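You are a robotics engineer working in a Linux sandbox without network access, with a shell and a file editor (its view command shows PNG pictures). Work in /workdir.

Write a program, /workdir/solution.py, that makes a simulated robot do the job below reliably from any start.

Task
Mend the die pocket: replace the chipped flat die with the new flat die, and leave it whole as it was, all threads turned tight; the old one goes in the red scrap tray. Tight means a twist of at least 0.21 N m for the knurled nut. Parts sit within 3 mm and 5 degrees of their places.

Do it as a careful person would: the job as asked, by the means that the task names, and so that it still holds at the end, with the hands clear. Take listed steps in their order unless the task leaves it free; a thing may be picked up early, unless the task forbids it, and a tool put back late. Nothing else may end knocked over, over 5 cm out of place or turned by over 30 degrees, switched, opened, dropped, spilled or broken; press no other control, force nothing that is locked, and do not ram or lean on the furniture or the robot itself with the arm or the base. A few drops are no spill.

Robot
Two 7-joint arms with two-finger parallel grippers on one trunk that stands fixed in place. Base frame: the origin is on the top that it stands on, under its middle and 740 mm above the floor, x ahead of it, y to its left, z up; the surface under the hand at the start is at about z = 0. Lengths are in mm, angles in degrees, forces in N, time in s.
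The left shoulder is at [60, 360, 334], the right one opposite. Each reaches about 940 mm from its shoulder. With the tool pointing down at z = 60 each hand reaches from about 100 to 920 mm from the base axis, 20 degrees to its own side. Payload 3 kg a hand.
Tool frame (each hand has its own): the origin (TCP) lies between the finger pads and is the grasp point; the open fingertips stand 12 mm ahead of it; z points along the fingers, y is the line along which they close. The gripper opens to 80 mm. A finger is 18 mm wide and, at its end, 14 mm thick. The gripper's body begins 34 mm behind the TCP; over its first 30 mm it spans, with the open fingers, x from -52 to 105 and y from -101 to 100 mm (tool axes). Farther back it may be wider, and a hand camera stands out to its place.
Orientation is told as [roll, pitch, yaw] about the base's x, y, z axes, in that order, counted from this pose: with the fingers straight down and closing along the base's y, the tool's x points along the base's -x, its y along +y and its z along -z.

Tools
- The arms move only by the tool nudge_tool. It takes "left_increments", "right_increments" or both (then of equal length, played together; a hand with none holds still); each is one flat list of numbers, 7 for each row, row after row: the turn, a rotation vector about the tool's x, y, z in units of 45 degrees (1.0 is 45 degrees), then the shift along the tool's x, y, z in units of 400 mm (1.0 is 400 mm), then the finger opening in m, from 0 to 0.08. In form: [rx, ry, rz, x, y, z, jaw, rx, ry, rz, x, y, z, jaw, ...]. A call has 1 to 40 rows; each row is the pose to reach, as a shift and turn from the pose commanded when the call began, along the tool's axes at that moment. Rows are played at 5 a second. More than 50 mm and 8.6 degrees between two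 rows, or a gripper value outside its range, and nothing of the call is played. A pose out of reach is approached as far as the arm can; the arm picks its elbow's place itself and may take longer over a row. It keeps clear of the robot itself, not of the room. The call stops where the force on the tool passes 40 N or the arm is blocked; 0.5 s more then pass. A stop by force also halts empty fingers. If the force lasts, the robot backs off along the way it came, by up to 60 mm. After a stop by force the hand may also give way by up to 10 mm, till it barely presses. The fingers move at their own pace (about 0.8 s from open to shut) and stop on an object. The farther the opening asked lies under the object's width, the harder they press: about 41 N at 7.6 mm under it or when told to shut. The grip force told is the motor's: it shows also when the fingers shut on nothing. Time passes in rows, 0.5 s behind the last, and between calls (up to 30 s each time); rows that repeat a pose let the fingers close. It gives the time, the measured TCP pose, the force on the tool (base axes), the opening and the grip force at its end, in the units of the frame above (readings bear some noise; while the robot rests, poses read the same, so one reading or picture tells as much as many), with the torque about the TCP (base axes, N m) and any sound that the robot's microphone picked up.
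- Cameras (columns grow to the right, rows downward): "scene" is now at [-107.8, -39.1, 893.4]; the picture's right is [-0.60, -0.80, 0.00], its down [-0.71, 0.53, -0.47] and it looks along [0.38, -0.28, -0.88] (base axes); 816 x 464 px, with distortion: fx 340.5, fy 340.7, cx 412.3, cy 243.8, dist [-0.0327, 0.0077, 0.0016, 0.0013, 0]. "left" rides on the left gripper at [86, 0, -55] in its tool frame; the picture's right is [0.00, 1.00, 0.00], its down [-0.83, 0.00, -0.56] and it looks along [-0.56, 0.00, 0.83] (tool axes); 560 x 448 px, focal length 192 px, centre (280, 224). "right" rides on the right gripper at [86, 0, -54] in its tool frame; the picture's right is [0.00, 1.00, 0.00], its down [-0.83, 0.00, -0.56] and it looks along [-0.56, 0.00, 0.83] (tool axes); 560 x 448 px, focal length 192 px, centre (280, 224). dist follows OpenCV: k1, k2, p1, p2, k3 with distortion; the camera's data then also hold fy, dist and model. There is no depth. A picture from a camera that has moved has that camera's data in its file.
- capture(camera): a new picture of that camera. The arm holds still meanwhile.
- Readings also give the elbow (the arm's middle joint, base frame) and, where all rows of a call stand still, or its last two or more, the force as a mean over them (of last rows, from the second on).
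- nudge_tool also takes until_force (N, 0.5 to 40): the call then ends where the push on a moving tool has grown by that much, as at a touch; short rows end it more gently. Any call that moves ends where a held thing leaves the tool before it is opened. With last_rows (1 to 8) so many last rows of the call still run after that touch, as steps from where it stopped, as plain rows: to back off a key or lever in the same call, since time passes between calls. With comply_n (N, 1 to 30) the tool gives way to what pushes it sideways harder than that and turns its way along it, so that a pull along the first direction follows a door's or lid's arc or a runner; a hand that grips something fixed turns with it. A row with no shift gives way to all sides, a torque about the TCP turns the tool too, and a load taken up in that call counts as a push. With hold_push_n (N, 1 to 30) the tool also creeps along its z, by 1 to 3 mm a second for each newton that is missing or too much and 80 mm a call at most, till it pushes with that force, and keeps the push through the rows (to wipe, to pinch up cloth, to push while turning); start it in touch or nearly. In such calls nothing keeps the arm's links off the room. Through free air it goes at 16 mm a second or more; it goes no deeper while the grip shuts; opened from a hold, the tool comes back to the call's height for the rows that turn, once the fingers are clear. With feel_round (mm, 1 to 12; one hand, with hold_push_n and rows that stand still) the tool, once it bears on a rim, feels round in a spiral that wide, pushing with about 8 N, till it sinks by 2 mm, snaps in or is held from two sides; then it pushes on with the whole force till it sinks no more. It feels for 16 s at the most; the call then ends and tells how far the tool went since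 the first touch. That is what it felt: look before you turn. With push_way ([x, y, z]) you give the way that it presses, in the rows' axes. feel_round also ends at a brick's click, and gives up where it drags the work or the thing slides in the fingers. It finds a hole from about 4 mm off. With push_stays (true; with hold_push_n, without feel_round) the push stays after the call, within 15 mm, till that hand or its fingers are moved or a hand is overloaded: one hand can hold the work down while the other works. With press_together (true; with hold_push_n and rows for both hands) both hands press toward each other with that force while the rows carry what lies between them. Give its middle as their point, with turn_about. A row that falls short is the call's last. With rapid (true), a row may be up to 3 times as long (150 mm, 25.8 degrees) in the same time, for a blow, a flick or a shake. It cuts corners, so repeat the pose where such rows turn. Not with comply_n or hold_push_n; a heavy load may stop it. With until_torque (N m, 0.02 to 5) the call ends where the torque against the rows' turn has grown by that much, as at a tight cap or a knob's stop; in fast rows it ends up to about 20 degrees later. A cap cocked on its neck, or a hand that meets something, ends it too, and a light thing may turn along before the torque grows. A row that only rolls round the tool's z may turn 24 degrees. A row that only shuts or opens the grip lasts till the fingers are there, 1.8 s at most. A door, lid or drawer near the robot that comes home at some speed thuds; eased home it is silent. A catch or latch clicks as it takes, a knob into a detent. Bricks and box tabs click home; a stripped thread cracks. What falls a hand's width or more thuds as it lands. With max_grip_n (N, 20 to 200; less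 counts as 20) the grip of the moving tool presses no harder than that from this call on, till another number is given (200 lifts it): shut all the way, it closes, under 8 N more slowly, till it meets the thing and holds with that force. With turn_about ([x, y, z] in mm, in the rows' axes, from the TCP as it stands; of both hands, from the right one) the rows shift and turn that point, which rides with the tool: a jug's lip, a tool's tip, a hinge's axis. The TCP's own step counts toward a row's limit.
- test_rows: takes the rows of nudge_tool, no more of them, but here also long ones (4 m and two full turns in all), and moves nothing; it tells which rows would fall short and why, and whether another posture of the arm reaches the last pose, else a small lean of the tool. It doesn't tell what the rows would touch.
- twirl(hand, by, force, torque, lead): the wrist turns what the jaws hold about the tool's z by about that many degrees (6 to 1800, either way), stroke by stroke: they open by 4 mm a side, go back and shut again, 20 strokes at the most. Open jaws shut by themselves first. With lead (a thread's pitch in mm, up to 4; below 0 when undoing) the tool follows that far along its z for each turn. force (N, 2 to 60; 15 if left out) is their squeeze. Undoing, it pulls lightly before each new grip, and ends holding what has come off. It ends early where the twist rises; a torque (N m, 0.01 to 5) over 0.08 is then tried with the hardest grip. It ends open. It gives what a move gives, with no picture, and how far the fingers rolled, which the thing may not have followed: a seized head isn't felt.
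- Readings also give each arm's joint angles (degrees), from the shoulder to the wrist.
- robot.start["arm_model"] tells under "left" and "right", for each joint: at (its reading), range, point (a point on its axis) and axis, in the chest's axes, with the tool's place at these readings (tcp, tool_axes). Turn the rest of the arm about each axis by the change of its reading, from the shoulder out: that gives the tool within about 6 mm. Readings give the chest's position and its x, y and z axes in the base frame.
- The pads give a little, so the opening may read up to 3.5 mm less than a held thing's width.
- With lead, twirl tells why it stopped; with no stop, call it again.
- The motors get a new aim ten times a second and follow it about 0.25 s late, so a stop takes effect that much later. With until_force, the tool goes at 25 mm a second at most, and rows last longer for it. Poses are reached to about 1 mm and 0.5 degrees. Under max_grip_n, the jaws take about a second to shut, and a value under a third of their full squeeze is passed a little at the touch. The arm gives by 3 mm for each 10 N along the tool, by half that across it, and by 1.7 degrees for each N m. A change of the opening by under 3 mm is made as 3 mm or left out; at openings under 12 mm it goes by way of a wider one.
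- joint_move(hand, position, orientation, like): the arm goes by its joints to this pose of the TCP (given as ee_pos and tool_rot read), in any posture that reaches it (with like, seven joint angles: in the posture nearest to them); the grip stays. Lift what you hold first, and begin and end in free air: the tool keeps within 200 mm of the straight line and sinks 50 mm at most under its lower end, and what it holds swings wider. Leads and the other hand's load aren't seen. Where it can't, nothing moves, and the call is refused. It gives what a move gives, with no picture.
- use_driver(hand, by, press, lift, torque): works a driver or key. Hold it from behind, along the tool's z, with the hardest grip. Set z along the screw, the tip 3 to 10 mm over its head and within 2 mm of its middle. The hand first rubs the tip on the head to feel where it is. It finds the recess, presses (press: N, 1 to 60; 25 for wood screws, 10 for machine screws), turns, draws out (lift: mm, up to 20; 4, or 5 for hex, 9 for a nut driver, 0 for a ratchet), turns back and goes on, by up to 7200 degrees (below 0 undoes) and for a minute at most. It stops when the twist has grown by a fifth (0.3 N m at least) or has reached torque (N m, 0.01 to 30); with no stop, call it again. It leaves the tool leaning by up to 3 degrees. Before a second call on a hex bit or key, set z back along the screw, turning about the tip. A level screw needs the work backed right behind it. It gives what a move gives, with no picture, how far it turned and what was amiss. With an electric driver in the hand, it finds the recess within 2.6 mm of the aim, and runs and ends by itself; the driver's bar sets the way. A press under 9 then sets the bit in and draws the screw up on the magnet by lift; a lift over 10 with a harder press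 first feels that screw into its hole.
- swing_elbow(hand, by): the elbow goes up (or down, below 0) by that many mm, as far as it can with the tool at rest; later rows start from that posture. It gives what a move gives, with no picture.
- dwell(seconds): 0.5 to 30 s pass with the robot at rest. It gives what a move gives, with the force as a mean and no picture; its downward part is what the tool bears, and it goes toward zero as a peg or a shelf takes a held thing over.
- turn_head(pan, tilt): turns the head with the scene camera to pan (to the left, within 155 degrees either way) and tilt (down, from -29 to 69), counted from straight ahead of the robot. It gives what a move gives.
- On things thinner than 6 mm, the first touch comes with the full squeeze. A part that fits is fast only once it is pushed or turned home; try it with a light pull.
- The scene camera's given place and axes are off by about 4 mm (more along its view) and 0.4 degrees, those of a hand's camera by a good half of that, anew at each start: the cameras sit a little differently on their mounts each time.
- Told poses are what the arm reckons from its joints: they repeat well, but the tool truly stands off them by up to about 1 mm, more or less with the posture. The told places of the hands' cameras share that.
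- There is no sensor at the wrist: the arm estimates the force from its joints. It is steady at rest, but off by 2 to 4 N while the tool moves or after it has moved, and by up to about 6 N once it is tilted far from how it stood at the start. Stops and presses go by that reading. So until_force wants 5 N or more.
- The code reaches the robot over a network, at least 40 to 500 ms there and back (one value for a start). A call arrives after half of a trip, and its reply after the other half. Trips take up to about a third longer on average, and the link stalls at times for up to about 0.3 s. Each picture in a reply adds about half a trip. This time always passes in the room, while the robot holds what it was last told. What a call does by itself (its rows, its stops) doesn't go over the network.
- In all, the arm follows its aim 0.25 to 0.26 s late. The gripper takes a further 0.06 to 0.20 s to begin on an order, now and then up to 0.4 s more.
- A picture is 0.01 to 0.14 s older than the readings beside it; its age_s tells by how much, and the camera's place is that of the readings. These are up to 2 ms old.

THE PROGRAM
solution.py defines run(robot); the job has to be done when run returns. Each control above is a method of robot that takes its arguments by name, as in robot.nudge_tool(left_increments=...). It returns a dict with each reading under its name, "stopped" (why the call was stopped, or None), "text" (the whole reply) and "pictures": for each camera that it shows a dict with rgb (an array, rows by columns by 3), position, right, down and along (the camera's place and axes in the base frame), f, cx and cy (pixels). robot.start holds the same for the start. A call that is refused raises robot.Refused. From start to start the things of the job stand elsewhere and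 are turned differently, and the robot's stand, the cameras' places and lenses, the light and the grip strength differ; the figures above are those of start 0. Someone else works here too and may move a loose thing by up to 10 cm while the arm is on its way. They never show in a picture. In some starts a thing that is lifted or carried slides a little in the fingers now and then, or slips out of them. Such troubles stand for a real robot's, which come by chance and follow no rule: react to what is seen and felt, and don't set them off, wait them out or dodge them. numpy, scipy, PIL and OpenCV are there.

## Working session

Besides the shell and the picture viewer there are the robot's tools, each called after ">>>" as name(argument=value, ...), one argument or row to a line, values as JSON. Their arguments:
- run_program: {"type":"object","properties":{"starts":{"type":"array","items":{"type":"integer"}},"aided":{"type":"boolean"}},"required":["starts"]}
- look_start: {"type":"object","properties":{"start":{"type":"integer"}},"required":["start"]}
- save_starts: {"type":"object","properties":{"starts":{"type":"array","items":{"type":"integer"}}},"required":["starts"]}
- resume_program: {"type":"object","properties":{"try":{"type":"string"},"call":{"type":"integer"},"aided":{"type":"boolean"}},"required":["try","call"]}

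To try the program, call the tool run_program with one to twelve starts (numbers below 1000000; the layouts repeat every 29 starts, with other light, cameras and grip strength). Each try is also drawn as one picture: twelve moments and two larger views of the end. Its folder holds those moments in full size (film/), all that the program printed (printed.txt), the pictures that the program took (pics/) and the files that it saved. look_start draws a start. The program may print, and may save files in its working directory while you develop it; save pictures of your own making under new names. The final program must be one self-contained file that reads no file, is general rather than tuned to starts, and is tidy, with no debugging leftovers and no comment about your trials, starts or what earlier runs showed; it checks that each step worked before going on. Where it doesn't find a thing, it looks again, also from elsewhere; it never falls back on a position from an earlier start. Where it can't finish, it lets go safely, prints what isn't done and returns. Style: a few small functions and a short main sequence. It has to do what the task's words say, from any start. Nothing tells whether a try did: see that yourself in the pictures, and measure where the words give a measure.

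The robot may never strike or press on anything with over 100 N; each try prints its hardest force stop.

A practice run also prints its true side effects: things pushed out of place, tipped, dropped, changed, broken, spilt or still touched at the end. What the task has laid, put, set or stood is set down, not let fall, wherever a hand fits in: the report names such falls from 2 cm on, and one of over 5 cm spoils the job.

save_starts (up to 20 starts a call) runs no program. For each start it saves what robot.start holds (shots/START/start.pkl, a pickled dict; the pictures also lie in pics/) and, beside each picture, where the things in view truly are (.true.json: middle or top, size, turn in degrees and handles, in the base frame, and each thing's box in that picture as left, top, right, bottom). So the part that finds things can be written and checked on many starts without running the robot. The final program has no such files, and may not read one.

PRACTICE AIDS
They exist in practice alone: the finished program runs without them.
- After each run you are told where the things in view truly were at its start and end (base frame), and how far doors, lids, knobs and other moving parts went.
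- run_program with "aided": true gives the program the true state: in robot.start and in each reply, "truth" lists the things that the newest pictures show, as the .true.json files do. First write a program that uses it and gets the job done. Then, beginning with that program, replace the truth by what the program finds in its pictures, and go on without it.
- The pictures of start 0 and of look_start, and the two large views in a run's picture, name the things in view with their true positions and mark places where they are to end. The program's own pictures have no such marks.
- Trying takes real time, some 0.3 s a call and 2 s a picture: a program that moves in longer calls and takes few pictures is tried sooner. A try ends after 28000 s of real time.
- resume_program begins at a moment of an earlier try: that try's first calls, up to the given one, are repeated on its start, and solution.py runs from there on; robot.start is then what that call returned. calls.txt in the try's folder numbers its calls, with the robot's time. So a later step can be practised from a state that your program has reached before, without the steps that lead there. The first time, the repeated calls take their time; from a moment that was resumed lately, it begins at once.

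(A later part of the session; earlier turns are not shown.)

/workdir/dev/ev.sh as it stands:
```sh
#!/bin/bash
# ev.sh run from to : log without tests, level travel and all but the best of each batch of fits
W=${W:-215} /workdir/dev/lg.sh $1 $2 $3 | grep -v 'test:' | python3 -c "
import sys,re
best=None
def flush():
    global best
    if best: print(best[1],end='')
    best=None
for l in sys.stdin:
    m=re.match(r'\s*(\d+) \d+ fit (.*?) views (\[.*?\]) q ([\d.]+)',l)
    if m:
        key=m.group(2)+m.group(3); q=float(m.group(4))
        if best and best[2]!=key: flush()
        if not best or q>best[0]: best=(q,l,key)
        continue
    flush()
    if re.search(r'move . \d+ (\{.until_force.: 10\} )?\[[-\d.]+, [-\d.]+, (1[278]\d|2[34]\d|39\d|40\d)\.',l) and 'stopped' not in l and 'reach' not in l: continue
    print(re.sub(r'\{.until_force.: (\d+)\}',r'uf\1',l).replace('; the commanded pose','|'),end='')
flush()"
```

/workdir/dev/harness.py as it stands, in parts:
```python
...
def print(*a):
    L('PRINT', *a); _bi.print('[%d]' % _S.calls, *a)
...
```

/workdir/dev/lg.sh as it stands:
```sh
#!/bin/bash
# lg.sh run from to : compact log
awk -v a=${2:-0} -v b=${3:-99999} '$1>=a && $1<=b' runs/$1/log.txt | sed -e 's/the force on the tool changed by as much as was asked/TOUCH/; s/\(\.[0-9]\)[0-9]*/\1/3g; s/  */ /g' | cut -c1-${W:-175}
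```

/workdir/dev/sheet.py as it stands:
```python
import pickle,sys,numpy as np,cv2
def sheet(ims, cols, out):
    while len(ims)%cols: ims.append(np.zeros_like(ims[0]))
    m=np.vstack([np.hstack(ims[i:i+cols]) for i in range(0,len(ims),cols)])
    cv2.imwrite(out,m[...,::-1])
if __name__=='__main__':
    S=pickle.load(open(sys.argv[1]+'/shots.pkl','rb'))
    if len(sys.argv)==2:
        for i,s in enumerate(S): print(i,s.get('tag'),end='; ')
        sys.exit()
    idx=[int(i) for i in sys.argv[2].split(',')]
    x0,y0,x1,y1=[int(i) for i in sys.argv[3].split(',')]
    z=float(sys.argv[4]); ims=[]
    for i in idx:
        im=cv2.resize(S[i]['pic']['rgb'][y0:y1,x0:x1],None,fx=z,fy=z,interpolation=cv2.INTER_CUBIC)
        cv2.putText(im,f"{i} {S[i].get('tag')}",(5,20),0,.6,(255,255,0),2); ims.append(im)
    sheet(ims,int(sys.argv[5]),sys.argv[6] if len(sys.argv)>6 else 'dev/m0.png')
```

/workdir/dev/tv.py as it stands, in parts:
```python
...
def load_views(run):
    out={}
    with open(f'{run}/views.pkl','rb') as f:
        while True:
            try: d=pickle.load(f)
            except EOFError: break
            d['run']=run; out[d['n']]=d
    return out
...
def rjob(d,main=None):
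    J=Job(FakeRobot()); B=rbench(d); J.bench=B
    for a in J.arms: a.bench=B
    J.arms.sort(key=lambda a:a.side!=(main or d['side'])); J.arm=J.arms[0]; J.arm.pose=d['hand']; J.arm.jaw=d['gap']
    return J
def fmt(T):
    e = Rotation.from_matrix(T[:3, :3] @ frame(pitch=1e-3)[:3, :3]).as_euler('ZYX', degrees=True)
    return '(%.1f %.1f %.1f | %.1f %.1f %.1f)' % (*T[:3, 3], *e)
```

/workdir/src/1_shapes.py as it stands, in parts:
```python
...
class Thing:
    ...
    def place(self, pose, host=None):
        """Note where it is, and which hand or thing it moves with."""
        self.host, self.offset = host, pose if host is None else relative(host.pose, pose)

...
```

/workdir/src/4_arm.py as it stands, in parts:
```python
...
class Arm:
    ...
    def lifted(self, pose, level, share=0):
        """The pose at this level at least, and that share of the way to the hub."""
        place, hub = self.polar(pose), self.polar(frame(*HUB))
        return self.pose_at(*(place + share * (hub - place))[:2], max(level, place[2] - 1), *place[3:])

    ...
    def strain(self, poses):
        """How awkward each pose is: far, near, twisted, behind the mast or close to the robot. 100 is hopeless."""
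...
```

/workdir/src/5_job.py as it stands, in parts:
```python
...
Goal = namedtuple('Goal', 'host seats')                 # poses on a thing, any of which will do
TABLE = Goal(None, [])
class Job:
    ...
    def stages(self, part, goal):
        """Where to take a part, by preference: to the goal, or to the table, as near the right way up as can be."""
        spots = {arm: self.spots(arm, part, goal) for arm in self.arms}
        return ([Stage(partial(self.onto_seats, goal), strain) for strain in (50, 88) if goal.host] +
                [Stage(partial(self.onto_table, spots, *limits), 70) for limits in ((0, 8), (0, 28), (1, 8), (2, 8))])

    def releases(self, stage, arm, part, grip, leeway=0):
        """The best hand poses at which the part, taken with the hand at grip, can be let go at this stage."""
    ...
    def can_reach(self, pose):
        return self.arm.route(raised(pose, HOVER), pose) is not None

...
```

>>> run_program(
  starts=[61,62,63,67,80,39,42,44,45,52,54,56],
  aided=true,
)

```text
start 61: the program ran to its end; ended at 1534 s after 1041 calls; force stops 0; side effects: none; picture: runs/035_start61/film.png
truly, at the start (base frame, mm): die pocket middle [356.0, -151.0, 37.0], turned -38.0 degrees; flat die middle [150.0, -94.0, 17.0], turned 87.0 degrees; die clamp middle [340.0, -117.0, 56.0], turned -38.0 degrees; die clamp middle [392.0, -158.0, 56.0], turned -38.0 degrees; knurled nut middle [340.0, -118.0, 70.0], turned -38.0 degrees; knurled nut middle [392.0, -159.0, 70.0], turned -38.0 degrees; chipped flat die middle [352.0, -156.0, 33.0], turned -38.0 degrees; red scrap tray top [350.0, 130.0, 4.0], turned -90.0 degrees; leaflet middle [561.0, -67.0, 133.0], turned -91.0 degrees; scrap tray middle [350.0,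 130.0, 15.0], turned -90.0 degrees; job card middle [610.0, 320.0, 0.0], turned -103.0 degrees
truly, at the end (base frame, mm): die pocket middle [355.0, -150.0, 37.0], turned -39.0 degrees; flat die middle [352.0, -155.0, 33.0], turned -38.0 degrees; die clamp middle [340.0, -116.0, 56.0], turned -39.0 degrees; die clamp middle [392.0, -158.0, 56.0], turned 141.0 degrees; knurled nut middle [340.0, -117.0, 70.0], turned -147.0 degrees; knurled nut middle [391.0, -158.0, 70.0], turned -174.0 degrees; chipped flat die middle [352.0, 129.0, 21.0], turned -90.0 degrees; red scrap tray top [352.0, 129.0, 4.0], turned -89.0 degrees
[113] DROP nut (399.7 -390.0 135.0 | -0.0 0.0 -0.0)
[115] Trying again: the nut slipped out of the fingers.
[301] Trying again: the new die slipped out of the fingers.
[402] Trying again: the new die slipped out of the fingers.
[441] Trying again: the new die slipped out of the fingers.
[460] DROP new die (295.5 209.5 135.0 | 134.5 -19.3 0.1)
[462] Trying again: the new die slipped out of the fingers.
[634] Trying again: the new die slipped out of the fingers.
[811] Trying again: the clamp slipped out of the fingers.
[831] DROP clamp (279.6 34.1 135.3 | 80.7 -34.9 -18.3)
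[833] Trying again: the clamp slipped out of the fingers.
[1037] The die pocket is mended.
calls 1041 views 165 tests 316 clock 1534 wall 1026 cpu 102

start 62: the program ran to its end; ended at 551 s after 288 calls; force stops 0; side effects: none; picture: runs/035_start62/film.png
truly, at the start (base frame, mm): die pocket middle [167.0, -51.0, 37.0], turned -137.0 degrees; flat die middle [159.0, -226.0, 17.0], turned -85.0 degrees; die clamp middle [202.0, -40.0, 56.0], turned -137.0 degrees; die clamp middle [154.0, -86.0, 56.0], turned -137.0 degrees; knurled nut middle [202.0, -40.0, 70.0], turned -137.0 degrees; knurled nut middle [154.0, -85.0, 70.0], turned -137.0 degrees; chipped flat die middle [162.0, -46.0, 33.0], turned -137.0 degrees; red scrap tray top [350.0, 180.0, 4.0], turned -90.0 degrees; leaflet middle [533.0, -59.0, 133.0], turned -86.0 degrees; job card middle [610.0, 370.0, 0.0], turned -103.0 degrees; scrap tray middle [350.0, 180.0, 15.0], turned -90.0 degrees; leaflet middle [891.0, -70.0, 133.0], turned 90.0 degrees
truly, at the end (base frame, mm): die pocket middle [168.0, -50.0, 37.0], turned -136.0 degrees; flat die middle [158.0, -227.0, 17.0], turned -86.0 degrees; die clamp middle [399.0, 360.0, 6.0], turned -90.0 degrees; die clamp middle [342.0, 1.0, 6.0], turned -60.0 degrees; knurled nut middle [341.0, -150.0, 8.0], turned 161.0 degrees; knurled nut middle [341.0, -241.0, 8.0], turned 180.0 degrees; chipped flat die middle [352.0, 180.0, 21.0], turned -90.0 degrees; red scrap tray top [350.0, 180.0, 4.0], turned -90.0 degrees
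[277] Stopped: there is no place to put the new die. Not done: put the new die in its place; put the clamp in its place; put the clamp in its place; screw a nut on tight; screw a nut on tight; check the whole pocket.
calls 288 views 41 tests 76 clock 551 wall 361 cpu 22

start 63: the program ran to its end; ended at 1177 s after 586 calls; force stops 0; side effects: none; picture: runs/035_start63/film.png
truly, at the start (base frame, mm): die pocket middle [330.0, -93.0, 37.0], turned 132.0 degrees; flat die middle [264.0, 75.0, 17.0], turned 102.0 degrees; die clamp middle [340.0, -129.0, 56.0], turned 132.0 degrees; die clamp middle [296.0, -80.0, 56.0], turned 132.0 degrees; knurled nut middle [340.0, -128.0, 70.0], turned 132.0 degrees; knurled nut middle [296.0, -79.0, 70.0], turned 132.0 degrees; chipped flat die middle [335.0, -89.0, 33.0], turned 132.0 degrees; red scrap tray top [114.0, -132.0, 4.0], turned -75.0 degrees
truly, at the end (base frame, mm): die pocket middle [330.0, -93.0, 37.0], turned 132.0 degrees; flat die middle [189.0, 92.0, 45.0], turned 150.0 degrees; die clamp middle [430.0, 180.0, 6.0], turned 150.0 degrees; die clamp middle [340.0, 239.0, 6.0], turned 150.0 degrees; knurled nut middle [340.0, 120.0, 8.0], turned 62.0 degrees; knurled nut middle [400.0, -330.0, 8.0], turned 2.0 degrees; chipped flat die middle [108.0, -117.0, 21.0], turned -101.0 degrees; red scrap tray top [114.0, -132.0, 4.0], turned -75.0 degrees
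[209] DROP clamp (341.0 126.8 134.7 | 53.9 0.0 0.1)
[211] Trying again: the clamp slipped out of the fingers.
[320] DROP new die (303.0 7.9 134.9 | 108.5 20.8 -24.7)
[322] Trying again: the new die slipped out of the fingers.
[359] Trying again: the new die slipped out of the fingers.
[579] Stopped: the new die is nowhere to be seen. Not done: put the new die in its place; put the clamp in its place; put the clamp in its place; screw a nut on tight; screw a nut on tight; check the whole pocket.
calls 586 views 105 tests 197 clock 1177 wall 895 cpu 223

start 67: the program ran to its end; ended at 1185 s after 653 calls; force stops 0; side effects: none; picture: runs/035_start67/film.png
truly, at the start (base frame, mm): die pocket middle [97.0, -150.0, 37.0], turned -72.0 degrees; flat die middle [409.0, -42.0, 17.0], turned -10.0 degrees; die clamp middle [103.0, -114.0, 56.0], turned -72.0 degrees; die clamp middle [123.0, -177.0, 56.0], turned -72.0 degrees; knurled nut middle [102.0, -114.0, 70.0], turned -72.0 degrees; knurled nut middle [122.0, -177.0, 70.0], turned -72.0 degrees; chipped flat die middle [91.0, -152.0, 33.0], turned -72.0 degrees; red scrap tray top [400.0, 180.0, 4.0], turned -90.0 degrees; leaflet middle [622.0, -110.0, 133.0], turned -94.0 degrees; leaflet middle [941.0, -70.0, 133.0], turned 90.0 degrees; scrap tray middle [400.0, 180.0, 15.0], turned -90.0 degrees
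truly, at the end (base frame, mm): die pocket middle [99.0, -147.0, 37.0], turned -74.0 degrees; flat die middle [93.0, -149.0, 33.0], turned -74.0 degrees; die clamp middle [106.0, -111.0, 56.0], turned -74.0 degrees; die clamp middle [125.0, -174.0, 56.0], turned -74.0 degrees; knurled nut middle [105.0, -111.0, 70.0], turned -167.0 degrees; knurled nut middle [124.0, -174.0, 70.0], turned -166.0 degrees; chipped flat die middle [405.0, 196.0, 14.0], turned 88.0 degrees; red scrap tray top [403.0, 196.0, 4.0], turned -91.0 degrees
[214] DROP clamp (194.4 -1.2 135.0 | -154.5 -3.9 10.3)
[216] Trying again: the clamp slipped out of the fingers.
[276] DROP chipped die (374.4 93.4 134.8 | -86.1 1.2 -0.0)
[278] Trying again: the chipped die slipped out of the fingers.
[401] DROP clamp (155.1 -66.1 135.0 | -161.8 -16.5 -14.9)
[403] Trying again: the clamp slipped out of the fingers.
[645] The die pocket is mended.
calls 653 views 102 tests 157 clock 1184 wall 801 cpu 75

start 80: the program ran to its end; ended at 1152 s after 1232 calls; force stops 0; side effects: none; picture: runs/035_start80/film.png
truly, at the start (base frame, mm): die pocket middle [215.0, -186.0, 37.0], turned -95.0 degrees; flat die middle [324.0, -475.0, 17.0], turned -77.0 degrees; die clamp middle [234.0, -154.0, 56.0], turned -95.0 degrees; die clamp middle [229.0, -220.0, 56.0], turned -95.0 degrees; knurled nut middle [233.0, -154.0, 70.0], turned -95.0 degrees; knurled nut middle [228.0, -220.0, 70.0], turned -95.0 degrees; chipped flat die middle [209.0, -185.0, 33.0], turned -95.0 degrees; red scrap tray top [400.0, 80.0, 4.0], turned -90.0 degrees; leaflet middle [571.0, -137.0, 133.0], turned -91.0 degrees; scrap tray middle [400.0, 80.0, 15.0], turned -90.0 degrees
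truly, at the end (base frame, mm): die pocket middle [216.0, -185.0, 37.0], turned -96.0 degrees; flat die middle [209.0, -184.0, 33.0], turned -96.0 degrees; die clamp middle [236.0, -153.0, 56.0], turned -96.0 degrees; die clamp middle [229.0, -219.0, 56.0], turned -96.0 degrees; knurled nut middle [235.0, -153.0, 70.0], turned 130.0 degrees; knurled nut middle [228.0, -219.0, 70.0], turned -161.0 degrees; chipped flat die middle [401.0, 80.0, 21.0], turned -91.0 degrees; red scrap tray top [400.0, 80.0, 4.0], turned -90.0 degrees
[125] DROP nut (251.7 -23.9 134.8 | -169.6 0.0 0.0)
[127] Trying again: the nut slipped out of the fingers.
[213] Trying again: the clamp slipped out of the fingers.
[1225] The die pocket is mended.
calls 1232 views 95 tests 770 clock 1152 wall 902 cpu 85

start 39: the program ran to its end; ended at 1210 s after 798 calls; force stops 0; side effects: dp clamp0 was dropped, not set down; dp nut1 was dropped, not set down; dp nut0 was dropped, not set down; picture: runs/035_start39/film.png
truly, at the start (base frame, mm): die pocket middle [315.0, -106.0, 37.0], turned -98.0 degrees; flat die middle [262.0, -339.0, 17.0], turned 5.0 degrees; die clamp middle [337.0, -76.0, 56.0], turned -98.0 degrees; die clamp middle [328.0, -141.0, 56.0], turned -98.0 degrees; knurled nut middle [336.0, -76.0, 70.0], turned -98.0 degrees; knurled nut middle [327.0, -141.0, 70.0], turned -98.0 degrees; chipped flat die middle [309.0, -105.0, 33.0], turned -98.0 degrees; red scrap tray top [400.0, 80.0, 4.0], turned -90.0 degrees; leaflet middle [536.0, -263.0, 133.0], turned -91.0 degrees; scrap tray middle [400.0, 80.0, 15.0], turned -90.0 degrees; job card middle [660.0, 270.0, 0.0], turned -103.0 degrees
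truly, at the end (base frame, mm): die pocket middle [315.0, -109.0, 37.0], turned -99.0 degrees; flat die middle [310.0, -108.0, 33.0], turned -99.0 degrees; die clamp middle [337.0, -80.0, 56.0], turned -98.0 degrees; die clamp middle [327.0, -145.0, 56.0], turned -98.0 degrees; knurled nut middle [336.0, -79.0, 70.0], turned -128.0 degrees; knurled nut middle [326.0, -144.0, 70.0], turned 82.0 degrees; chipped flat die middle [399.0, 80.0, 21.0], turned -91.0 degrees; red scrap tray top [400.0, 80.0, 4.0], turned -90.0 degrees
[134] DROP nut (276.9 54.4 135.1 | 50.8 -20.5 -22.4)
[136] Trying again: the nut slipped out of the fingers.
[204] DROP nut (317.8 -27.1 135.3 | 26.9 0.1 0.0)
[206] Trying again: the nut slipped out of the fingers.
[242] DROP clamp (276.4 81.1 135.1 | 45.8 8.8 -9.0)
[244] Trying again: the clamp slipped out of the fingers.
[592] Trying again: the hand does not get there.
[793] The die pocket is mended.
calls 798 views 130 tests 217 clock 1210 wall 885 cpu 85

start 42: the program ran to its end; ended at 821 s after 575 calls; force stops 0; side effects: none; picture: runs/035_start42/film.png
truly, at the start (base frame, mm): die pocket middle [308.0, -77.0, 37.0], turned -54.0 degrees; flat die middle [116.0, -179.0, 17.0], turned -119.0 degrees; die clamp middle [303.0, -40.0, 56.0], turned -54.0 degrees; die clamp middle [341.0, -93.0, 56.0], turned -54.0 degrees; knurled nut middle [302.0, -40.0, 70.0], turned -54.0 degrees; knurled nut middle [341.0, -94.0, 70.0], turned -54.0 degrees; chipped flat die middle [303.0, -80.0, 33.0], turned -54.0 degrees; red scrap tray top [350.0, 130.0, 4.0], turned -90.0 degrees; leaflet middle [555.0, -189.0, 133.0], turned -78.0 degrees; job card middle [610.0, 320.0, 0.0], turned -103.0 degrees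; scrap tray middle [350.0, 130.0, 15.0], turned -90.0 degrees
truly, at the end (base frame, mm): die pocket middle [309.0, -76.0, 37.0], turned -54.0 degrees; flat die middle [303.0, -80.0, 33.0], turned -54.0 degrees; die clamp middle [304.0, -39.0, 56.0], turned 126.0 degrees; die clamp middle [342.0, -93.0, 56.0], turned -51.0 degrees; knurled nut middle [361.0, -14.0, 8.0], turned 175.0 degrees; knurled nut middle [491.0, 150.0, 8.0], turned -89.0 degrees; chipped flat die middle [351.0, 130.0, 21.0], turned -91.0 degrees; red scrap tray top [350.0, 130.0, 4.0], turned -90.0 degrees
[191] DROP clamp (420.9 243.4 135.1 | -109.8 18.8 -18.9)
[193] Trying again: the clamp slipped out of the fingers.
[289] DROP new die (271.1 -105.2 134.9 | -67.2 -4.8 1.7)
[291] Trying again: the new die slipped out of the fingers.
[543] DROP nut (302.6 -38.8 136.4 | -152.6 0.7 0.3)
[545] Trying again: the nut slipped out of the fingers.
[573] Stopped: the nut lies where no hand can take it. Not done: screw a nut on tight; screw a nut on tight; check the whole pocket.
calls 575 views 101 tests 156 clock 821 wall 595 cpu 56

start 44: the program ran to its end; ended at 337 s after 166 calls; force stops 0; side effects: none; picture: runs/035_start44/film.png
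truly, at the start (base frame, mm): die pocket middle [314.0, -75.0, 37.0], turned -115.0 degrees; flat die middle [166.0, -71.0, 17.0], turned -87.0 degrees; die clamp middle [344.0, -52.0, 56.0], turned -115.0 degrees; die clamp middle [316.0, -112.0, 56.0], turned -115.0 degrees; knurled nut middle [343.0, -51.0, 70.0], turned -115.0 degrees; knurled nut middle [315.0, -111.0, 70.0], turned -115.0 degrees; chipped flat die middle [309.0, -72.0, 33.0], turned -115.0 degrees; red scrap tray top [350.0, 180.0, 4.0], turned -90.0 degrees; leaflet middle [540.0, -154.0, 133.0], turned -85.0 degrees; scrap tray middle [350.0, 180.0, 15.0], turned -90.0 degrees; job card middle [610.0, 370.0, 0.0], turned -103.0 degrees
truly, at the end (base frame, mm): die pocket middle [315.0, -74.0, 37.0], turned -115.0 degrees; flat die middle [166.0, -71.0, 17.0], turned -87.0 degrees; die clamp middle [344.0, -51.0, 56.0], turned -115.0 degrees; die clamp middle [316.0, -111.0, 56.0], turned -115.0 degrees; knurled nut middle [341.0, -270.0, 8.0], turned 175.0 degrees; knurled nut middle [315.0, -111.0, 78.0], turned 119.0 degrees; chipped flat die middle [309.0, -72.0, 33.0], turned -115.0 degrees; red scrap tray top [350.0, 180.0, 4.0], turned -90.0 degrees
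[157] Stopped: there is no place to put the nut. Not done: lay a nut aside; lay a clamp aside; lay a clamp aside; put the chipped die in the scrap tray; put the new die in its place; put the clamp in its place; put the clamp in its place; screw a nut on tight; screw a nut on tight; check the whole pocket.
calls 166 views 20 tests 33 clock 337 wall 227 cpu 12

start 45: the program ran to its end; ended at 917 s after 549 calls; force stops 0; side effects: none; picture: runs/035_start45/film.png
truly, at the start (base frame, mm): die pocket middle [279.0, -133.0, 37.0], turned -47.0 degrees; flat die middle [337.0, -326.0, 17.0], turned 89.0 degrees; die clamp middle [269.0, -97.0, 56.0], turned -47.0 degrees; die clamp middle [314.0, -145.0, 56.0], turned -47.0 degrees; knurled nut middle [268.0, -98.0, 70.0], turned -47.0 degrees; knurled nut middle [313.0, -146.0, 70.0], turned -47.0 degrees; chipped flat die middle [275.0, -137.0, 33.0], turned -47.0 degrees; red scrap tray top [330.0, 52.0, 4.0], turned -11.0 degrees; leaflet middle [634.0, -157.0, 133.0], turned -91.0 degrees; scrap tray middle [330.0, 52.0, 15.0], turned -11.0 degrees; job card middle [660.0, 370.0, 0.0], turned -103.0 degrees
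truly, at the end (base frame, mm): die pocket middle [279.0, -130.0, 37.0], turned -48.0 degrees; flat die middle [274.0, -134.0, 33.0], turned -48.0 degrees; die clamp middle [270.0, -94.0, 56.0], turned -48.0 degrees; die clamp middle [314.0, -143.0, 56.0], turned -48.0 degrees; knurled nut middle [269.0, -95.0, 70.0], turned -144.0 degrees; knurled nut middle [313.0, -144.0, 70.0], turned -155.0 degrees; chipped flat die middle [331.0, 53.0, 21.0], turned -12.0 degrees; red scrap tray top [330.0, 52.0, 4.0], turned -11.0 degrees
[106] DROP nut (367.7 121.6 135.2 | -140.8 -1.8 17.5)
[108] Trying again: the nut slipped out of the fingers.
[223] DROP clamp (435.0 105.8 135.4 | -110.4 -12.3 -27.6)
[225] Trying again: the clamp slipped out of the fingers.
[291] DROP new die (313.3 -249.0 135.1 | -145.4 0.6 -0.1)
[293] Trying again: the new die slipped out of the fingers.
[543] The die pocket is mended.
calls 549 views 89 tests 122 clock 917 wall 613 cpu 43

start 52: the program ran to its end; ended at 881 s after 559 calls; force stops 0; side effects: none; picture: runs/035_start52/film.png
truly, at the start (base frame, mm): die pocket middle [392.0, -119.0, 37.0], turned -157.0 degrees; flat die middle [142.0, -6.0, 17.0], turned -136.0 degrees; die clamp middle [429.0, -121.0, 56.0], turned -157.0 degrees; die clamp middle [368.0, -147.0, 56.0], turned -157.0 degrees; knurled nut middle [428.0, -120.0, 70.0], turned -157.0 degrees; knurled nut middle [368.0, -147.0, 70.0], turned -157.0 degrees; chipped flat die middle [389.0, -113.0, 33.0], turned -157.0 degrees; red scrap tray top [400.0, 180.0, 4.0], turned -90.0 degrees; leaflet middle [619.0, -182.0, 133.0], turned -97.0 degrees; scrap tray middle [400.0, 180.0, 15.0], turned -90.0 degrees; job card middle [660.0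, 370.0, 0.0], turned -103.0 degrees
truly, at the end (base frame, mm): die pocket middle [394.0, -126.0, 37.0], turned -157.0 degrees; flat die middle [392.0, -121.0, 33.0], turned -157.0 degrees; die clamp middle [432.0, -129.0, 56.0], turned -157.0 degrees; die clamp middle [371.0, -154.0, 56.0], turned -157.0 degrees; knurled nut middle [431.0, -128.0, 70.0], turned 77.0 degrees; knurled nut middle [370.0, -153.0, 70.0], turned 77.0 degrees; chipped flat die middle [401.0, 181.0, 21.0], turned -90.0 degrees; red scrap tray top [400.0, 180.0, 4.0], turned -90.0 degrees
[208] DROP clamp (352.5 0.8 134.9 | 129.5 11.9 -4.5)
[210] Trying again: the clamp slipped out of the fingers.
[263] Trying again: the hand does not get there.
[297] Trying again: the hand does not get there.
[554] The die pocket is mended.
calls 559 views 86 tests 133 clock 881 wall 599 cpu 41

start 54: the program ran to its end; ended at 1527 s after 901 calls; force stops 0; side effects: none; picture: runs/035_start54/film.png
truly, at the start (base frame, mm): die pocket middle [287.0, -99.0, 37.0], turned -61.0 degrees; flat die middle [364.0, -335.0, 17.0], turned 106.0 degrees; die clamp middle [286.0, -62.0, 56.0], turned -61.0 degrees; die clamp middle [318.0, -119.0, 56.0], turned -61.0 degrees; knurled nut middle [285.0, -62.0, 70.0], turned -61.0 degrees; knurled nut middle [317.0, -120.0, 70.0], turned -61.0 degrees; chipped flat die middle [282.0, -102.0, 33.0], turned -61.0 degrees; red scrap tray top [350.0, 130.0, 4.0], turned -90.0 degrees; leaflet middle [550.0, -44.0, 133.0], turned -94.0 degrees; scrap tray middle [350.0, 130.0, 15.0], turned -90.0 degrees; job card middle [610.0, 320.0, 0.0], turned -103.0 degrees
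truly, at the end (base frame, mm): die pocket middle [279.0, -90.0, 37.0], turned -61.0 degrees; flat die middle [274.0, -93.0, 33.0], turned -61.0 degrees; die clamp middle [279.0, -53.0, 56.0], turned -60.0 degrees; die clamp middle [310.0, -110.0, 56.0], turned -63.0 degrees; knurled nut middle [277.0, -53.0, 70.0], turned 113.0 degrees; knurled nut middle [309.0, -111.0, 70.0], turned -163.0 degrees; chipped flat die middle [353.0, 115.0, 14.0], turned -88.0 degrees; red scrap tray top [350.0, 142.0, 4.0], turned -88.0 degrees
[113] DROP nut (233.0 35.4 135.1 | -163.9 -12.0 7.0)
[115] Trying again: the nut slipped out of the fingers.
[260] DROP chipped die (329.6 -0.3 134.8 | -73.7 -7.2 13.6)
[262] Trying again: the chipped die slipped out of the fingers.
[329] Trying again: the chipped die slipped out of the fingers.
[433] DROP new die (361.5 -324.0 135.2 | -81.6 -30.9 4.3)
[435] Trying again: the new die slipped out of the fingers.
[477] Trying again: the new die slipped out of the fingers.
[610] Trying again: stopped in row 1 (left hand): the arm was blocked (forearm on something outside); the commanded pose is now the measured one.
[618] Trying again: stopped in row 1 (left hand): the arm was blocked (forearm on something outside); the commanded pose is now the measured one.
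[626] Trying again: stopped in row 1 (left hand): the arm was blocked; the commanded pose is now the measured one.
[635] Trying again: stopped in row 1 (left hand): the arm was blocked; the commanded pose is now the measured one.
[644] Trying again: stopped in row 1 (left hand): the arm was blocked (forearm on something outside); the commanded pose is now the measured one.
[895] The die pocket is mended.
calls 901 views 143 tests 225 clock 1527 wall 1019 cpu 104

start 56: the program ran to its end; ended at 1224 s after 670 calls; force stops 0; side effects: none; picture: runs/035_start56/film.png
truly, at the start (base frame, mm): die pocket middle [323.0, -301.0, 37.0], turned -137.0 degrees; flat die middle [152.0, -181.0, 17.0], turned -69.0 degrees; die clamp middle [358.0, -290.0, 56.0], turned -137.0 degrees; die clamp middle [310.0, -336.0, 56.0], turned -137.0 degrees; knurled nut middle [358.0, -290.0, 70.0], turned -137.0 degrees; knurled nut middle [309.0, -335.0, 70.0], turned -137.0 degrees; chipped flat die middle [318.0, -296.0, 33.0], turned -137.0 degrees; red scrap tray top [350.0, 80.0, 4.0], turned -90.0 degrees; leaflet middle [558.0, -117.0, 133.0], turned -95.0 degrees; scrap tray middle [350.0, 80.0, 15.0], turned -90.0 degrees
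truly, at the end (base frame, mm): die pocket middle [324.0, -299.0, 37.0], turned -137.0 degrees; flat die middle [319.0, -295.0, 33.0], turned -137.0 degrees; die clamp middle [359.0, -289.0, 56.0], turned -137.0 degrees; die clamp middle [311.0, -334.0, 56.0], turned -137.0 degrees; knurled nut middle [359.0, -288.0, 70.0], turned 113.0 degrees; knurled nut middle [310.0, -333.0, 70.0], turned 157.0 degrees; chipped flat die middle [352.0, 79.0, 21.0], turned -90.0 degrees; red scrap tray top [350.0, 80.0, 4.0], turned -90.0 degrees
[196] Trying again: the hand does not get there.
[216] DROP clamp (392.7 176.6 134.8 | -23.6 -2.5 -0.8)
[218] Trying again: the clamp slipped out of the fingers.
[285] DROP new die (262.3 -265.7 135.2 | -116.8 1.0 -0.2)
[287] Trying again: the new die slipped out of the fingers.
[350] Trying again: the hand does not get there.
[485] DROP nut (358.1 -289.0 135.7 | -136.4 0.4 0.2)
[487] Trying again: the nut slipped out of the fingers.
[664] The die pocket is mended.
calls 670 views 110 tests 157 clock 1223 wall 826 cpu 79
```

```bash
cd /workdir; dev/short.sh 2>/dev/null | head -3; cat dev/short.sh; grep "APPROACH\|FIND\|PUT\|PRINT\|uf6\|until_force': 6" runs/035_start39/log.txt | sed "s/{'until_force': 6}/uf6/; s/stopped in row.*asked.*/TOUCH/; s/Goal(host=None, seats=\[\])/T/" | cut -c1-150 | sed -n '5,80p'
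```

```text
#!/bin/bash
cat $1/printed.txt | sed 's/| joint angles: \[[^]]*\]//; s/| [a-z]* joints allow a turn[^]]*\]//; s/| tool_rot/| rot/; s/wrist_force/F/; s/finger_gap/gap/; s/grasp_force/grip/; s/clock: /t/; s/ee_pos: //; s/mean force/Fm/; s/; the commanded pose now lies.*//' | cut -c1-${2:-280}
 131   214 PUT nut T
 134   214 PRINT DROP nut (276.9 54.4 135.1 | 50.8 -20.5 -22.4)
 136   221 PRINT Trying again: the nut slipped out of the fingers.
 138   223 FIND nut [275.9  54.3]
 156   238 APPROACH nut (327.0 -141.6 77.0 | 0.0 0.0 0.0) 44
 201   337 PUT nut T
 204   337 PRINT DROP nut (317.8 -27.1 135.3 | 26.9 0.1 0.0)
 206   342 PRINT Trying again: the nut slipped out of the fingers.
 208   343 FIND nut [316.8 -27.2]
 227   357 APPROACH clamp (336.7 -76.2 63.7 | -7.8 0.0 0.0) 42.4
 238   377 PUT clamp T
 242   378 PRINT DROP clamp (276.4 81.1 135.1 | 45.8 8.8 -9.0)
 244   383 PRINT Trying again: the clamp slipped out of the fingers.
 246   385 FIND clamp [276.   81.3]
 265   399 APPROACH clamp (328.4 -141.9 63.7 | -7.2 0.0 0.0) 42.4
 276   419 PUT clamp T
 284   431    move r 8 uf6 [250.2, 178.1, 13.0] [0.1, 0.2, 60.0] F [0.4, 0.7, -0.1] Mz -0.11 gap 25.7 44.1 
 289   433 APPROACH chipped die (309.0 -106.3 46.0 | 82.2 0.0 0.0) 36.000000000000014
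 301   447 PUT chipped die scrap tray
 309   459    move r 8 uf6 [398.7, 80.0, 34.1] [0.4, 0.2, 89.2] F [0.9, -0.4, -4.7] Mz 0.01 gap 19.8 43.9 TOUCH
 314   461 APPROACH new die (261.5 -339.7 30.0 | -174.7 -35.0 0.0) 36.0
 327   476 APPROACH new die (264.3 -338.7 30.0 | -174.7 -35.0 0.0) 36.0
 335   481 APPROACH new die (263.8 -338.8 30.0 | 5.1 35.0 0.0) 36.0
 350   510 PUT new die die pocket
 361   527    move r 8 uf6 [399.6, 270.6, 34.7] [-0.1, 35.7, 150.2] F [-1.0, 0.8, -3.9] Mz 0.0 gap 19.8 43.3 
 366   529 APPROACH new die (398.7 271.4 30.0 | -30.2 0.0 0.0) 36.000000000000014
 378   548 PUT new die die pocket
 386   560    move r 8 uf6 [309.4, -105.6, 48.1] [0.0, 0.3, 81.5] F [-0.8, 0.8, -3.7] Mz -0.05 gap 19.8 44.1 TOUCH
 392   562 APPROACH clamp (274.5 82.0 13.7 | 22.0 0.0 0.0) 42.4
 403   578 PUT clamp die pocket
 411   585    move r 8 uf6 [336.8, -76.9, 78.9] [0.1, 0.5, -8.3] F [3.2, 0.2, -1.2] Mz -0.08 gap 25.7 44.1 TOUCH
 418   608 APPROACH clamp (250.0 177.9 13.7 | 59.7 0.0 -0.0) 42.4
 429   624 PUT clamp die pocket
 437   633    move r 8 uf6 [326.2, -144.6, 64.2] [0.4, 0.2, -7.2] F [0.8, 1.1, 1.5] Mz -0.16 gap 25.7 43.9 TOUCH
 442   636 APPROACH nut (273.4 12.2 17.9 | 142.8 55.0 -0.0) 43.80000000000001
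 453   659 PUT nut die pocket
 461   671    move r 8 uf6 [320.0, 294.5, 19.2] [-0.5, -36.3, 150.4] F [1.7, 0.6, 1.7] Mz 0.09 gap 26.4 44.2 
 472   673 APPROACH nut (304.7 303.7 17.9 | -31.8 -10.0 -0.0) 43.8
 484   695 PUT nut die pocket
 492   708    move r 8 uf6 [192.4, 119.1, 18.5] [0.1, 56.1, 0.1] F [3.1, 0.7, 0.4] Mz 0.11 gap 26.4 44.0 TOUCH
 495   710 FIND nut [192.5 119.2]
 514   724 APPROACH nut (195.5 119.4 15.0 | 16.7 0.0 -0.0) 43.8
 525   746 PUT nut die pocket
 532   754    move r 8 uf6 [335.0, -78.6, 84.2] [0.0, -0.2, -5.9] F [0.1, 0.0, 0.3] Mz -0.07 gap 27.1 43.6 TOUCH
 536   756 APPROACH nut (335.2 -78.6 84.5 | 160.0 0.0 0.0) 44
 591   881    move r 8 uf6 [324.2, 11.9, 39.6] [0.0, -0.1, 149.7] F [-0.3, 1.7, -0.1] Mz 0.02 gap 0.0 32.3 TOUCH
 592   886 PRINT Trying again: the hand does not get there.
 595   888 FIND nut [265.5  26.2]
 618   917 APPROACH nut (303.0 14.2 17.9 | -97.2 10.0 0.0) 34.8
 629   946 PUT nut die pocket
 637   958    move l 8 uf6 [400.2, 300.3, 16.9] [0.2, 10.7, -30.1] F [-0.1, -0.2, 2.4] Mz -0.03 gap 26.4 44.0 TOUCH
 648   970 APPROACH nut (400.2 299.8 17.9 | 148.8 35.0 0.0) 43.8
 662   994 PUT nut die pocket
 681  1008 FIND die pocket [ 321.4 -142.5]
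 698  1023 PUT nut die pocket
 705  1033    move r 8 uf6 [330.1, -151.2, 85.2] [0.3, -57.2, 126.5] F [2.5, 0.5, 1.0] Mz 0.27 gap 26.4 43.9 TOUCH
 710  1043 FIND nut [ 328.6 -148.5]
 727  1058 APPROACH nut (325.9 -143.8 84.7 | 160.0 0.0 0.0) 44
 776  1181 FIND die pocket [ 315.3 -108.9]
 793  1195 PRINT The die pocket is mended.
```

```bash
cd /workdir; dev/lg.sh 035_start44 143 160 | cut -c1-250; echo; dev/lg.sh 035_start62 232 280 | cut -c1-230 | awk '!/test:/ || n++<7'
```

```text
 143 279 move l 8 [316.0, -111.1, 80.3] [0.0, 0.1, 143.8] F [-1.8, 0.5, 0.6] Mz -0.2 gap 40.0 0.1 
 144 280 move l 1 [315.8, -111.1, 82.8] [0.0, 0.1, 144.4] F [-3.1, 1.7, 0.3] Mz -0.1 gap 40.0 0.1 
 145 283 move l 8 [315.8, -110.9, 83.1] [0.0, 0.0, -56.1] F [-4.9, 0.2, 0.1] Mz -0.0 gap 26.6 39.1 
 146 286 move l 8 [315.6, -110.5, 83.0] [0.1, 0.2, 144.2] F [-1.4, 2.9, 1.0] Mz -0.2 gap 39.6 0.1 
 147 288 move l 8 [316.1, -111.3, 83.4] [0.1, -0.1, -55.7] F [-2.3, -3.0, 1.3] Mz -0.1 gap 27.4 38.8 
 148 291 move l 8 [315.9, -110.3, 82.9] [0.1, 0.1, 144.2] F [-4.0, 1.9, -1.0] Mz -0.2 gap 40.3 0.0 
 149 294 move l 8 [316.1, -111.2, 83.3] [0.1, -0.1, -55.8] F [-3.9, 1.0, 4.6] Mz -0.0 gap 27.4 38.4 
 150 296 move l 8 [315.6, -110.8, 82.8] [-0.1, 0.1, 144.2] F [-4.3, 1.3, -0.4] Mz -0.0 gap 40.3 0.1 
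 151 300 move l 8 [316.2, -110.9, 83.2] [0.0, -0.1, -55.8] F [-4.2, 1.5, 4.0] Mz -0.2 gap 26.6 38.5 
 152 302 move l 8 [315.3, -110.8, 82.8] [0.1, 0.3, 144.0] F [-3.3, -0.5, 0.6] Mz -0.2 gap 39.6 0.0 
 153 305 move l 8 [316.1, -110.8, 82.8] [0.0, 0.2, -55.9] F [-2.3, -0.4, 1.2] Mz -0.2 gap 27.4 39.7 
 154 308 move l 8 [316.1, -111.3, 83.0] [0.3, 0.1, 144.1] F [-1.9, 1.4, -0.6] Mz -0.1 gap 40.3 0.0 
 154 308 LIFT nut 28
 155 309 move l 2 [315.6, -111.0, 82.8] [0.4, 0.0, 144.5] F [-0.6, 1.0, 0.0] Mz -0.1 gap 27.4 39.0 
 156 312 move l 2 {'until_force': 13} [315.4, -110.7, 124.4] [0.4, 0.0, 144.5] F [-2.3, 1.0, -0.2] Mz -0.0 gap 27.4 38.8 
 157 312 fit nut views [20] q 0.98 (314.9 -110.1 122.2 | -114.6 0.0 -0.6) moved [-0.2 0.3 0.3] ERR [-0.2 0.9 0.2] yaw - tilt 0 hold (0.8 -0.2 -2.2 | 100.9 0.4 -0.6)
 157 312 PUT nut Goal(host=None, seats=[])
 157 312 PRINT Stopped: there is no place to put the nut. Not done: lay a nut aside; lay a clamp aside; lay a clamp aside; put the chipped die in the scrap tray; put the new d
 157 312 WITHDRAW
 158 317 move l 4 {'until_force': 6} [315.7, -110.6, 82.7] [0.3, 0.0, 144.5] F [-3.4, 0.5, 1.4] Mz -0.1 gap 27.4 39.3 stopped in row 2 (left hand): TOUCH; the commanded pose n
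 159 319 move l 2 [315.7, -110.7, 82.7] [0.3, 0.0, 144.5] F [-3.2, 0.4, 1.3] Mz -0.1 gap 37.1 0.0 
 159 319 BACK_OFF
 160 320 move l 2 [315.7, -110.6, 82.6] [0.3, 0.0, 144.5] F [-3.2, 0.4, 1.3] Mz -0.1 gap 45.4 0.2 

 234 473 move l 1 [163.6, -44.7, 125.5] [-0.2, -0.1, -134.1] F [1.9, -0.1, -6.0] Mz -0.0 gap 19.8 37.3 
 235 476 move l 9 [349.2, 181.5, 124.5] [-0.2, 0.3, -88.9] F [0.9, 0.2, -5.6] Mz -0.0 gap 19.8 36.5 
 236 479 move l 2 {'until_force': 10} [350.8, 181.0, 77.3] [-0.2, 0.8, -89.1] F [1.5, -0.7, -8.0] Mz 0.0 gap 19.8 36.7 
 237 479 fit chipped die views [37] q 0.85 (350.3 180.1 63.9 | -90.0 -0.3 0.0) moved [-0.2 0.4 0.9] ERR [-0.7 -0.9 0.9] yaw -1.0 tilt 1 hold (1.1 -0.5 -13.4 | -0.9 -1.0 0.2)
 237 479 fit scrap tray views [37] q 0.94 (351.1 179.4 13.0 | 89.4 0.0 0.0) moved [ 1.9 -0.7 0. ] ERR [ 1.1 -0.6 -0. ] yaw 179.4 tilt 0 
 238 481 move l 1 [351.2, 179.9, 76.6] [-0.2, 0.8, -89.6] F [0.4, -0.3, -7.4] Mz -0.0 gap 19.8 37.1 
 239 485 move l 8 {'until_force': 6} [351.9, 179.9, 35.8] [-0.2, 1.3, -90.1] F [1.0, 0.2, -4.8] Mz 0.0 gap 19.8 37.3 stopped in row 5 (left hand): TOUCH; the commanded pose no
 240 487 move l 2 [352.0, 180.8, 36.6] [-0.2, 1.2, -90.1] F [1.3, 0.3, 0.1] Mz -0.0 gap 29.9 0.1 
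 241 489 move l 2 [350.8, 180.1, 78.7] [-0.2, 1.3, -90.1] F [0.4, -0.7, -1.6] Mz -0.1 gap 29.9 0.2 
 242 489 fit scrap tray views [38] q 0.78 (350.2 179.3 13.0 | 89.3 0.0 0.0) moved [-0.9 -0.1 0. ] ERR [ 0.2 -0.7 -0. ] yaw 179.3 tilt 0 
 242 489 fit chipped die views [38] q 0.74 (351.2 179.7 21.0 | -90.3 0.0 0.0) moved [1. 0.4 0. ] ERR [-0.8 -0.3 -0. ] yaw -0.3 tilt 0 
 242 489 CHOOSE_GRIP new die die pocket
 243 489 test: left hand would fall short: row 4, 5 (row 4: the arm would meet the other arm; short by 26.0 mm and 2.0 degrees; another posture of the arm reaches the last pos
 244 489 test: left hand would fall short: row 5, 6 (row 5: the arm would meet the other arm; short by 26.0 mm and 2.0 degrees; another posture of the arm reaches the last pos
 245 489 test: left hand would fall short: row 4, 5 (row 4: the arm would meet the other arm; short by 31.0 mm and 2.0 degrees; another posture of the arm reaches the last pos
 246 489 test: left hand would fall short: row 5, 6 (row 5: the arm would meet the other arm; short by 31.0 mm and 2.0 degrees; another posture of the arm reaches the last pos
 247 489 test: left hand would fall short: row 4, 5 (row 4: the arm would meet the other arm; short by 37.0 mm and 2.0 degrees; another posture of the arm reaches the last pos
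 248 489 test: left hand would fall short: row 5, 6 (row 5: the arm would meet the other arm; short by 37.0 mm and 2.0 degrees; another posture of the arm reaches the last pos
 249 489 test: left hand would fall short: row 4, 5, 6 (row 4: the arm would meet the other arm; short by 19.0 mm and 0.0 degrees; another posture of the arm reaches the last 
 254 489 APPROACH new die (155.0 -190.1 30.0 | -85.5 0.0 0.0) 36.0
 256 498 move l 2 [351.3, 180.2, 124.9] [0.2, 1.4, -90.0] F [1.1, 0.0, -2.8] Mz -0.1 gap 35.8 0.0 
 257 502 move l 13 [155.4, -189.9, 126.5] [-0.3, -0.1, -85.6] F [1.5, 0.5, -2.0] Mz -0.0 gap 35.8 0.0 
 258 505 move l 2 {'until_force': 10} [154.8, -190.3, 72.5] [-0.3, -0.1, -85.6] F [0.3, 1.2, -1.7] Mz -0.0 gap 35.8 0.0 
 259 505 fit new die views [39] q 0.82 (157.1 -226.2 17.0 | -85.5 0.0 -0.0) moved [-0.8 -0.3 0. ] ERR [-1.9 -0.2 -0. ] yaw -0.5 tilt 0 
 260 507 move l 1 [154.9, -190.1, 71.2] [0.2, -0.2, -85.0] F [0.4, 1.8, -1.2] Mz -0.0 gap 35.8 0.0 
 261 510 move l 2 {'until_force': 10} [153.4, -190.2, 30.2] [0.3, 0.3, -85.8] F [2.6, 0.8, -1.7] Mz -0.0 gap 35.8 0.1 
 262 510 fit new die views [40] q 0.76 (157.1 -225.6 17.0 | -85.2 0.0 0.0) moved [0. 0.7 0. ] ERR [-1.9 0.4 -0. ] yaw -0.2 tilt 0 
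 262 510 LIFT new die 20.0
 263 513 move l 2 [153.5, -190.1, 30.3] [0.2, 0.3, -85.7] F [2.7, 1.1, -0.5] Mz -0.0 gap 19.8 37.2 
 264 515 move l 2 {'until_force': 22} [153.5, -190.1, 72.7] [0.2, 0.3, -85.8] F [-1.1, -0.4, -6.8] Mz -0.2 gap 19.8 37.0 
 265 515 fit new die views [41] q 0.87 (156.1 -228.1 58.8 | -85.5 -1.0 0.1) moved [-0.1 -2.5 -0.7] ERR [-0.9 -2.1 -0.2] yaw 0.5 tilt 0 hold (38.1 -0.2 -13.7 | 0.3 -1.3 -0.1)
 265 515 PUT new die die pocket
 277 515 PRINT Stopped: there is no place to put the new die. Not done: put the new die in its place; put the clamp in its place; put the clamp in its place; screw a nut on ti
 277 515 WITHDRAW
 278 528 move l 2 {'until_force': 6} [154.4, -190.5, 30.5] [0.2, 0.3, -85.8] F [0.8, 2.6, -1.8] Mz -0.0 gap 19.8 36.9 stopped in row 2 (left hand): TOUCH; the commanded pose n
 279 530 move l 2 [153.2, -190.5, 30.4] [0.2, 0.3, -85.8] F [1.3, 1.1, -1.8] Mz -0.0 gap 29.9 0.0 
 279 530 BACK_OFF
 280 531 move l 2 [153.2, -190.4, 30.3] [0.2, 0.3, -85.8] F [1.2, 1.2, -1.6] Mz -0.0 gap 37.9 0.1 
```

```bash
cd /workdir; grep -A14 " 265   515 PUT" runs/035_start62/log.txt | cut -c1-200; cat > /tmp/r.py <<'EOF'
import sys; sys.path.insert(0,'/workdir/dev')
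from tv import *
D=load_views('/workdir/runs/035_start44'); d=D[20]; J=rjob(d); B=J.bench; a=J.arm; a.gap=27.4; a.jaw=0
nut=B.nuts[1]; a.load=nut; nut.place(nut.pose,a); print(fmt(a.pose),fmt(nut.offset))
for st in J.stages(nut,TABLE):
    P,c=st.poses(a,nut,nut.offset); r=J.releases(st,a,nut,a.pose,20); print(len(P),len(r),[fmt(x) for x in r[:2]],[J.can_reach(x) for x in r])
    if len(P): print(fmt(P[0]))
EOF
python /tmp/r.py
```

```text
 265   515 PUT new die die pocket
 266   515    test: left hand would fall short: row 1 (row 1: the arm would meet the other arm; short by 94.0 mm and 0.0 degrees; another posture of the arm reaches the last pose)
 267   515    test: left hand would fall short: row 1 (row 1: the arm would meet the other arm; short by 94.0 mm and 0.0 degrees; another posture of the arm reaches the last pose)
 268   515    test: left hand would fall short: row 1 (row 1: the arm would meet the other arm; short by 94.0 mm and 0.0 degrees; another posture of the arm reaches the last pose)
 269   515    test: left hand would fall short: row 1 (row 1: the arm would meet the other arm; short by 94.0 mm and 0.0 degrees; another posture of the arm reaches the last pose)
 270   515    test: left hand would fall short: row 1 (row 1: the arm would meet the other arm; short by 94.0 mm and 0.0 degrees; another posture of the arm reaches the last pose)
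 271   515    test: left hand would fall short: row 1 (row 1: the arm would meet the other arm; short by 94.0 mm and 0.0 degrees; another posture of the arm reaches the last pose)
 272   515    test: left hand would fall short: row 1 (row 1: the arm would meet the other arm; short by 94.0 mm and 0.0 degrees; another posture of the arm reaches the last pose)
 273   515    test: left hand would fall short: row 1 (row 1: the arm would meet the other arm; short by 94.0 mm and 0.0 degrees; another posture of the arm reaches the last pose)
 274   515    test: left hand would fall short: row 1 (row 1: the arm would meet the other arm; short by 94.0 mm and 0.0 degrees; another posture of the arm reaches the last pose)
 275   515    test: left hand would fall short: row 1 (row 1: the arm would meet the other arm; short by 94.0 mm and 0.0 degrees; another posture of the arm reaches the last pose)
 276   515    test: left hand would fall short: row 1 (row 1: the arm would meet the other arm; short by 94.0 mm and 0.0 degrees; another posture of the arm reaches the last pose)
 277   515    test: left hand would fall short: row 1 (row 1: the arm would meet the other arm; short by 94.0 mm and 0.0 degrees; another posture of the arm reaches the last pose)
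 277   515 PRINT Stopped: there is no place to put the new die. Not done: put the new die in its place; put the clamp in its place; put the clamp in its place; screw a nut on tight; screw a nut on tig
 277   515 WITHDRAW
(315.4 -110.7 124.4 | 144.5 0.0 0.4) (0.4 0.0 -2.5 | 100.9 0.3 -0.0)
96 5 ['(490.2 180.4 13.5 | -120.0 0.0 0.0)', '(520.2 180.4 13.5 | -120.0 0.0 0.0)'] [False, False, False, False, False]
(489.6 180.0 13.5 | 0.0 0.0 0.0)
480 5 ['(490.2 180.4 13.5 | -120.0 0.0 0.0)', '(520.2 180.4 13.5 | -120.0 0.0 0.0)'] [False, False, False, False, False]
(489.6 180.0 13.5 | 0.0 0.0 0.0)
96 5 ['(490.2 180.4 13.5 | -120.0 0.0 0.0)', '(520.2 180.4 13.5 | -120.0 0.0 0.0)'] [False, False, False, False, False]
(489.6 180.0 13.5 | 0.0 0.0 0.0)
96 5 ['(490.2 180.4 13.5 | -120.0 0.0 0.0)', '(520.2 180.4 13.5 | -120.0 0.0 0.0)'] [False, False, False, False, False]
(489.6 180.0 13.5 | 0.0 0.0 0.0)
```

```bash
cd /workdir; cat > /tmp/r.py <<'EOF'
import sys; sys.path.insert(0,'/workdir/dev')
from tv import *
D=load_views('/workdir/runs/035_start62'); d=D[41]; J=rjob(d); B=J.bench; a=J.arm; a.gap=19.8; a.jaw=0
p=B.new_die; a.load=p; p.place(p.pose,a); print(fmt(a.pose),fmt(p.offset),a.strain(a.pose),a.strain(a.lifted(a.pose,125)))
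a.follows=lambda poses:print('   follows',[fmt(x) for x in poses[:3]]) or False
for st in J.stages(p,Goal(B.pocket,[p.seat])):
    r=J.releases(st,a,p,a.pose,20); print(len(r),[fmt(x) for x in r[:2]]); [J.can_reach(x) for x in r[:1]]
EOF
python /tmp/r.py
```

```text
(153.5 -190.1 72.7 | -85.8 0.3 0.2) (35.6 0.0 -13.0 | 0.6 -0.3 -0.3) [8.2] [8.2]
0 []
0 []
5 ['(382.2 510.9 30.3 | -60.0 0.0 -0.0)', '(369.1 462.2 30.3 | 30.0 0.0 -0.0)']
   follows ['(153.5 -190.1 240.0 | -85.8 0.3 0.2)', '(237.4 -99.5 240.0 | -74.3 0.3 0.2)', '(290.0 0.0 240.0 | -62.9 0.3 0.2)']
5 ['(382.2 510.9 30.3 | -60.0 0.0 -0.0)', '(369.1 462.2 30.3 | 30.0 0.0 -0.0)']
   follows ['(153.5 -190.1 240.0 | -85.8 0.3 0.2)', '(237.4 -99.5 240.0 | -74.3 0.3 0.2)', '(290.0 0.0 240.0 | -62.9 0.3 0.2)']
5 ['(382.2 510.9 30.3 | -60.0 0.0 -0.0)', '(369.1 462.2 30.3 | 30.0 0.0 -0.0)']
   follows ['(153.5 -190.1 240.0 | -85.8 0.3 0.2)', '(237.4 -99.5 240.0 | -74.3 0.3 0.2)', '(290.0 0.0 240.0 | -62.9 0.3 0.2)']
5 ['(382.2 510.9 30.3 | -60.0 0.0 -0.0)', '(369.1 462.2 30.3 | 30.0 0.0 -0.0)']
   follows ['(153.5 -190.1 240.0 | -85.8 0.3 0.2)', '(237.4 -99.5 240.0 | -74.3 0.3 0.2)', '(290.0 0.0 240.0 | -62.9 0.3 0.2)']
```

```bash
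cd /workdir; dev/ev.sh 035_start63 355 580 | cut -c1-190 | grep -v "move" | head -50
```

```text
 359 680 PRINT Trying again: the new die slipped out of the fingers.
 359 680 BACK_OFF new die
 362 683 FIND new die [188.6 107.8]
 378 705 CHOOSE_GRIP new die die pocket
 380 705 APPROACH new die (180.4 117.3 17.2 | -40.5 45.0 0.0) 50.0
 387 741 LIFT new die 34.00000000000001
 390 746 PUT new die die pocket
 402 771 CHOOSE_GRIP new die die pocket
 404 771 APPROACH new die (184.0 89.9 66.0 | 59.9 -35.0 -0.0) 36.0
 409 782 FIND new die [184.4 90.1]
 579 1136 PRINT Stopped: the new die is nowhere to be seen. Not done: put the new die in its place; put the clamp in its place; put the clamp in its place; screw a nut on tight; screw a nut 
 579 1136 WITHDRAW
 579 1136 BACK_OFF
```

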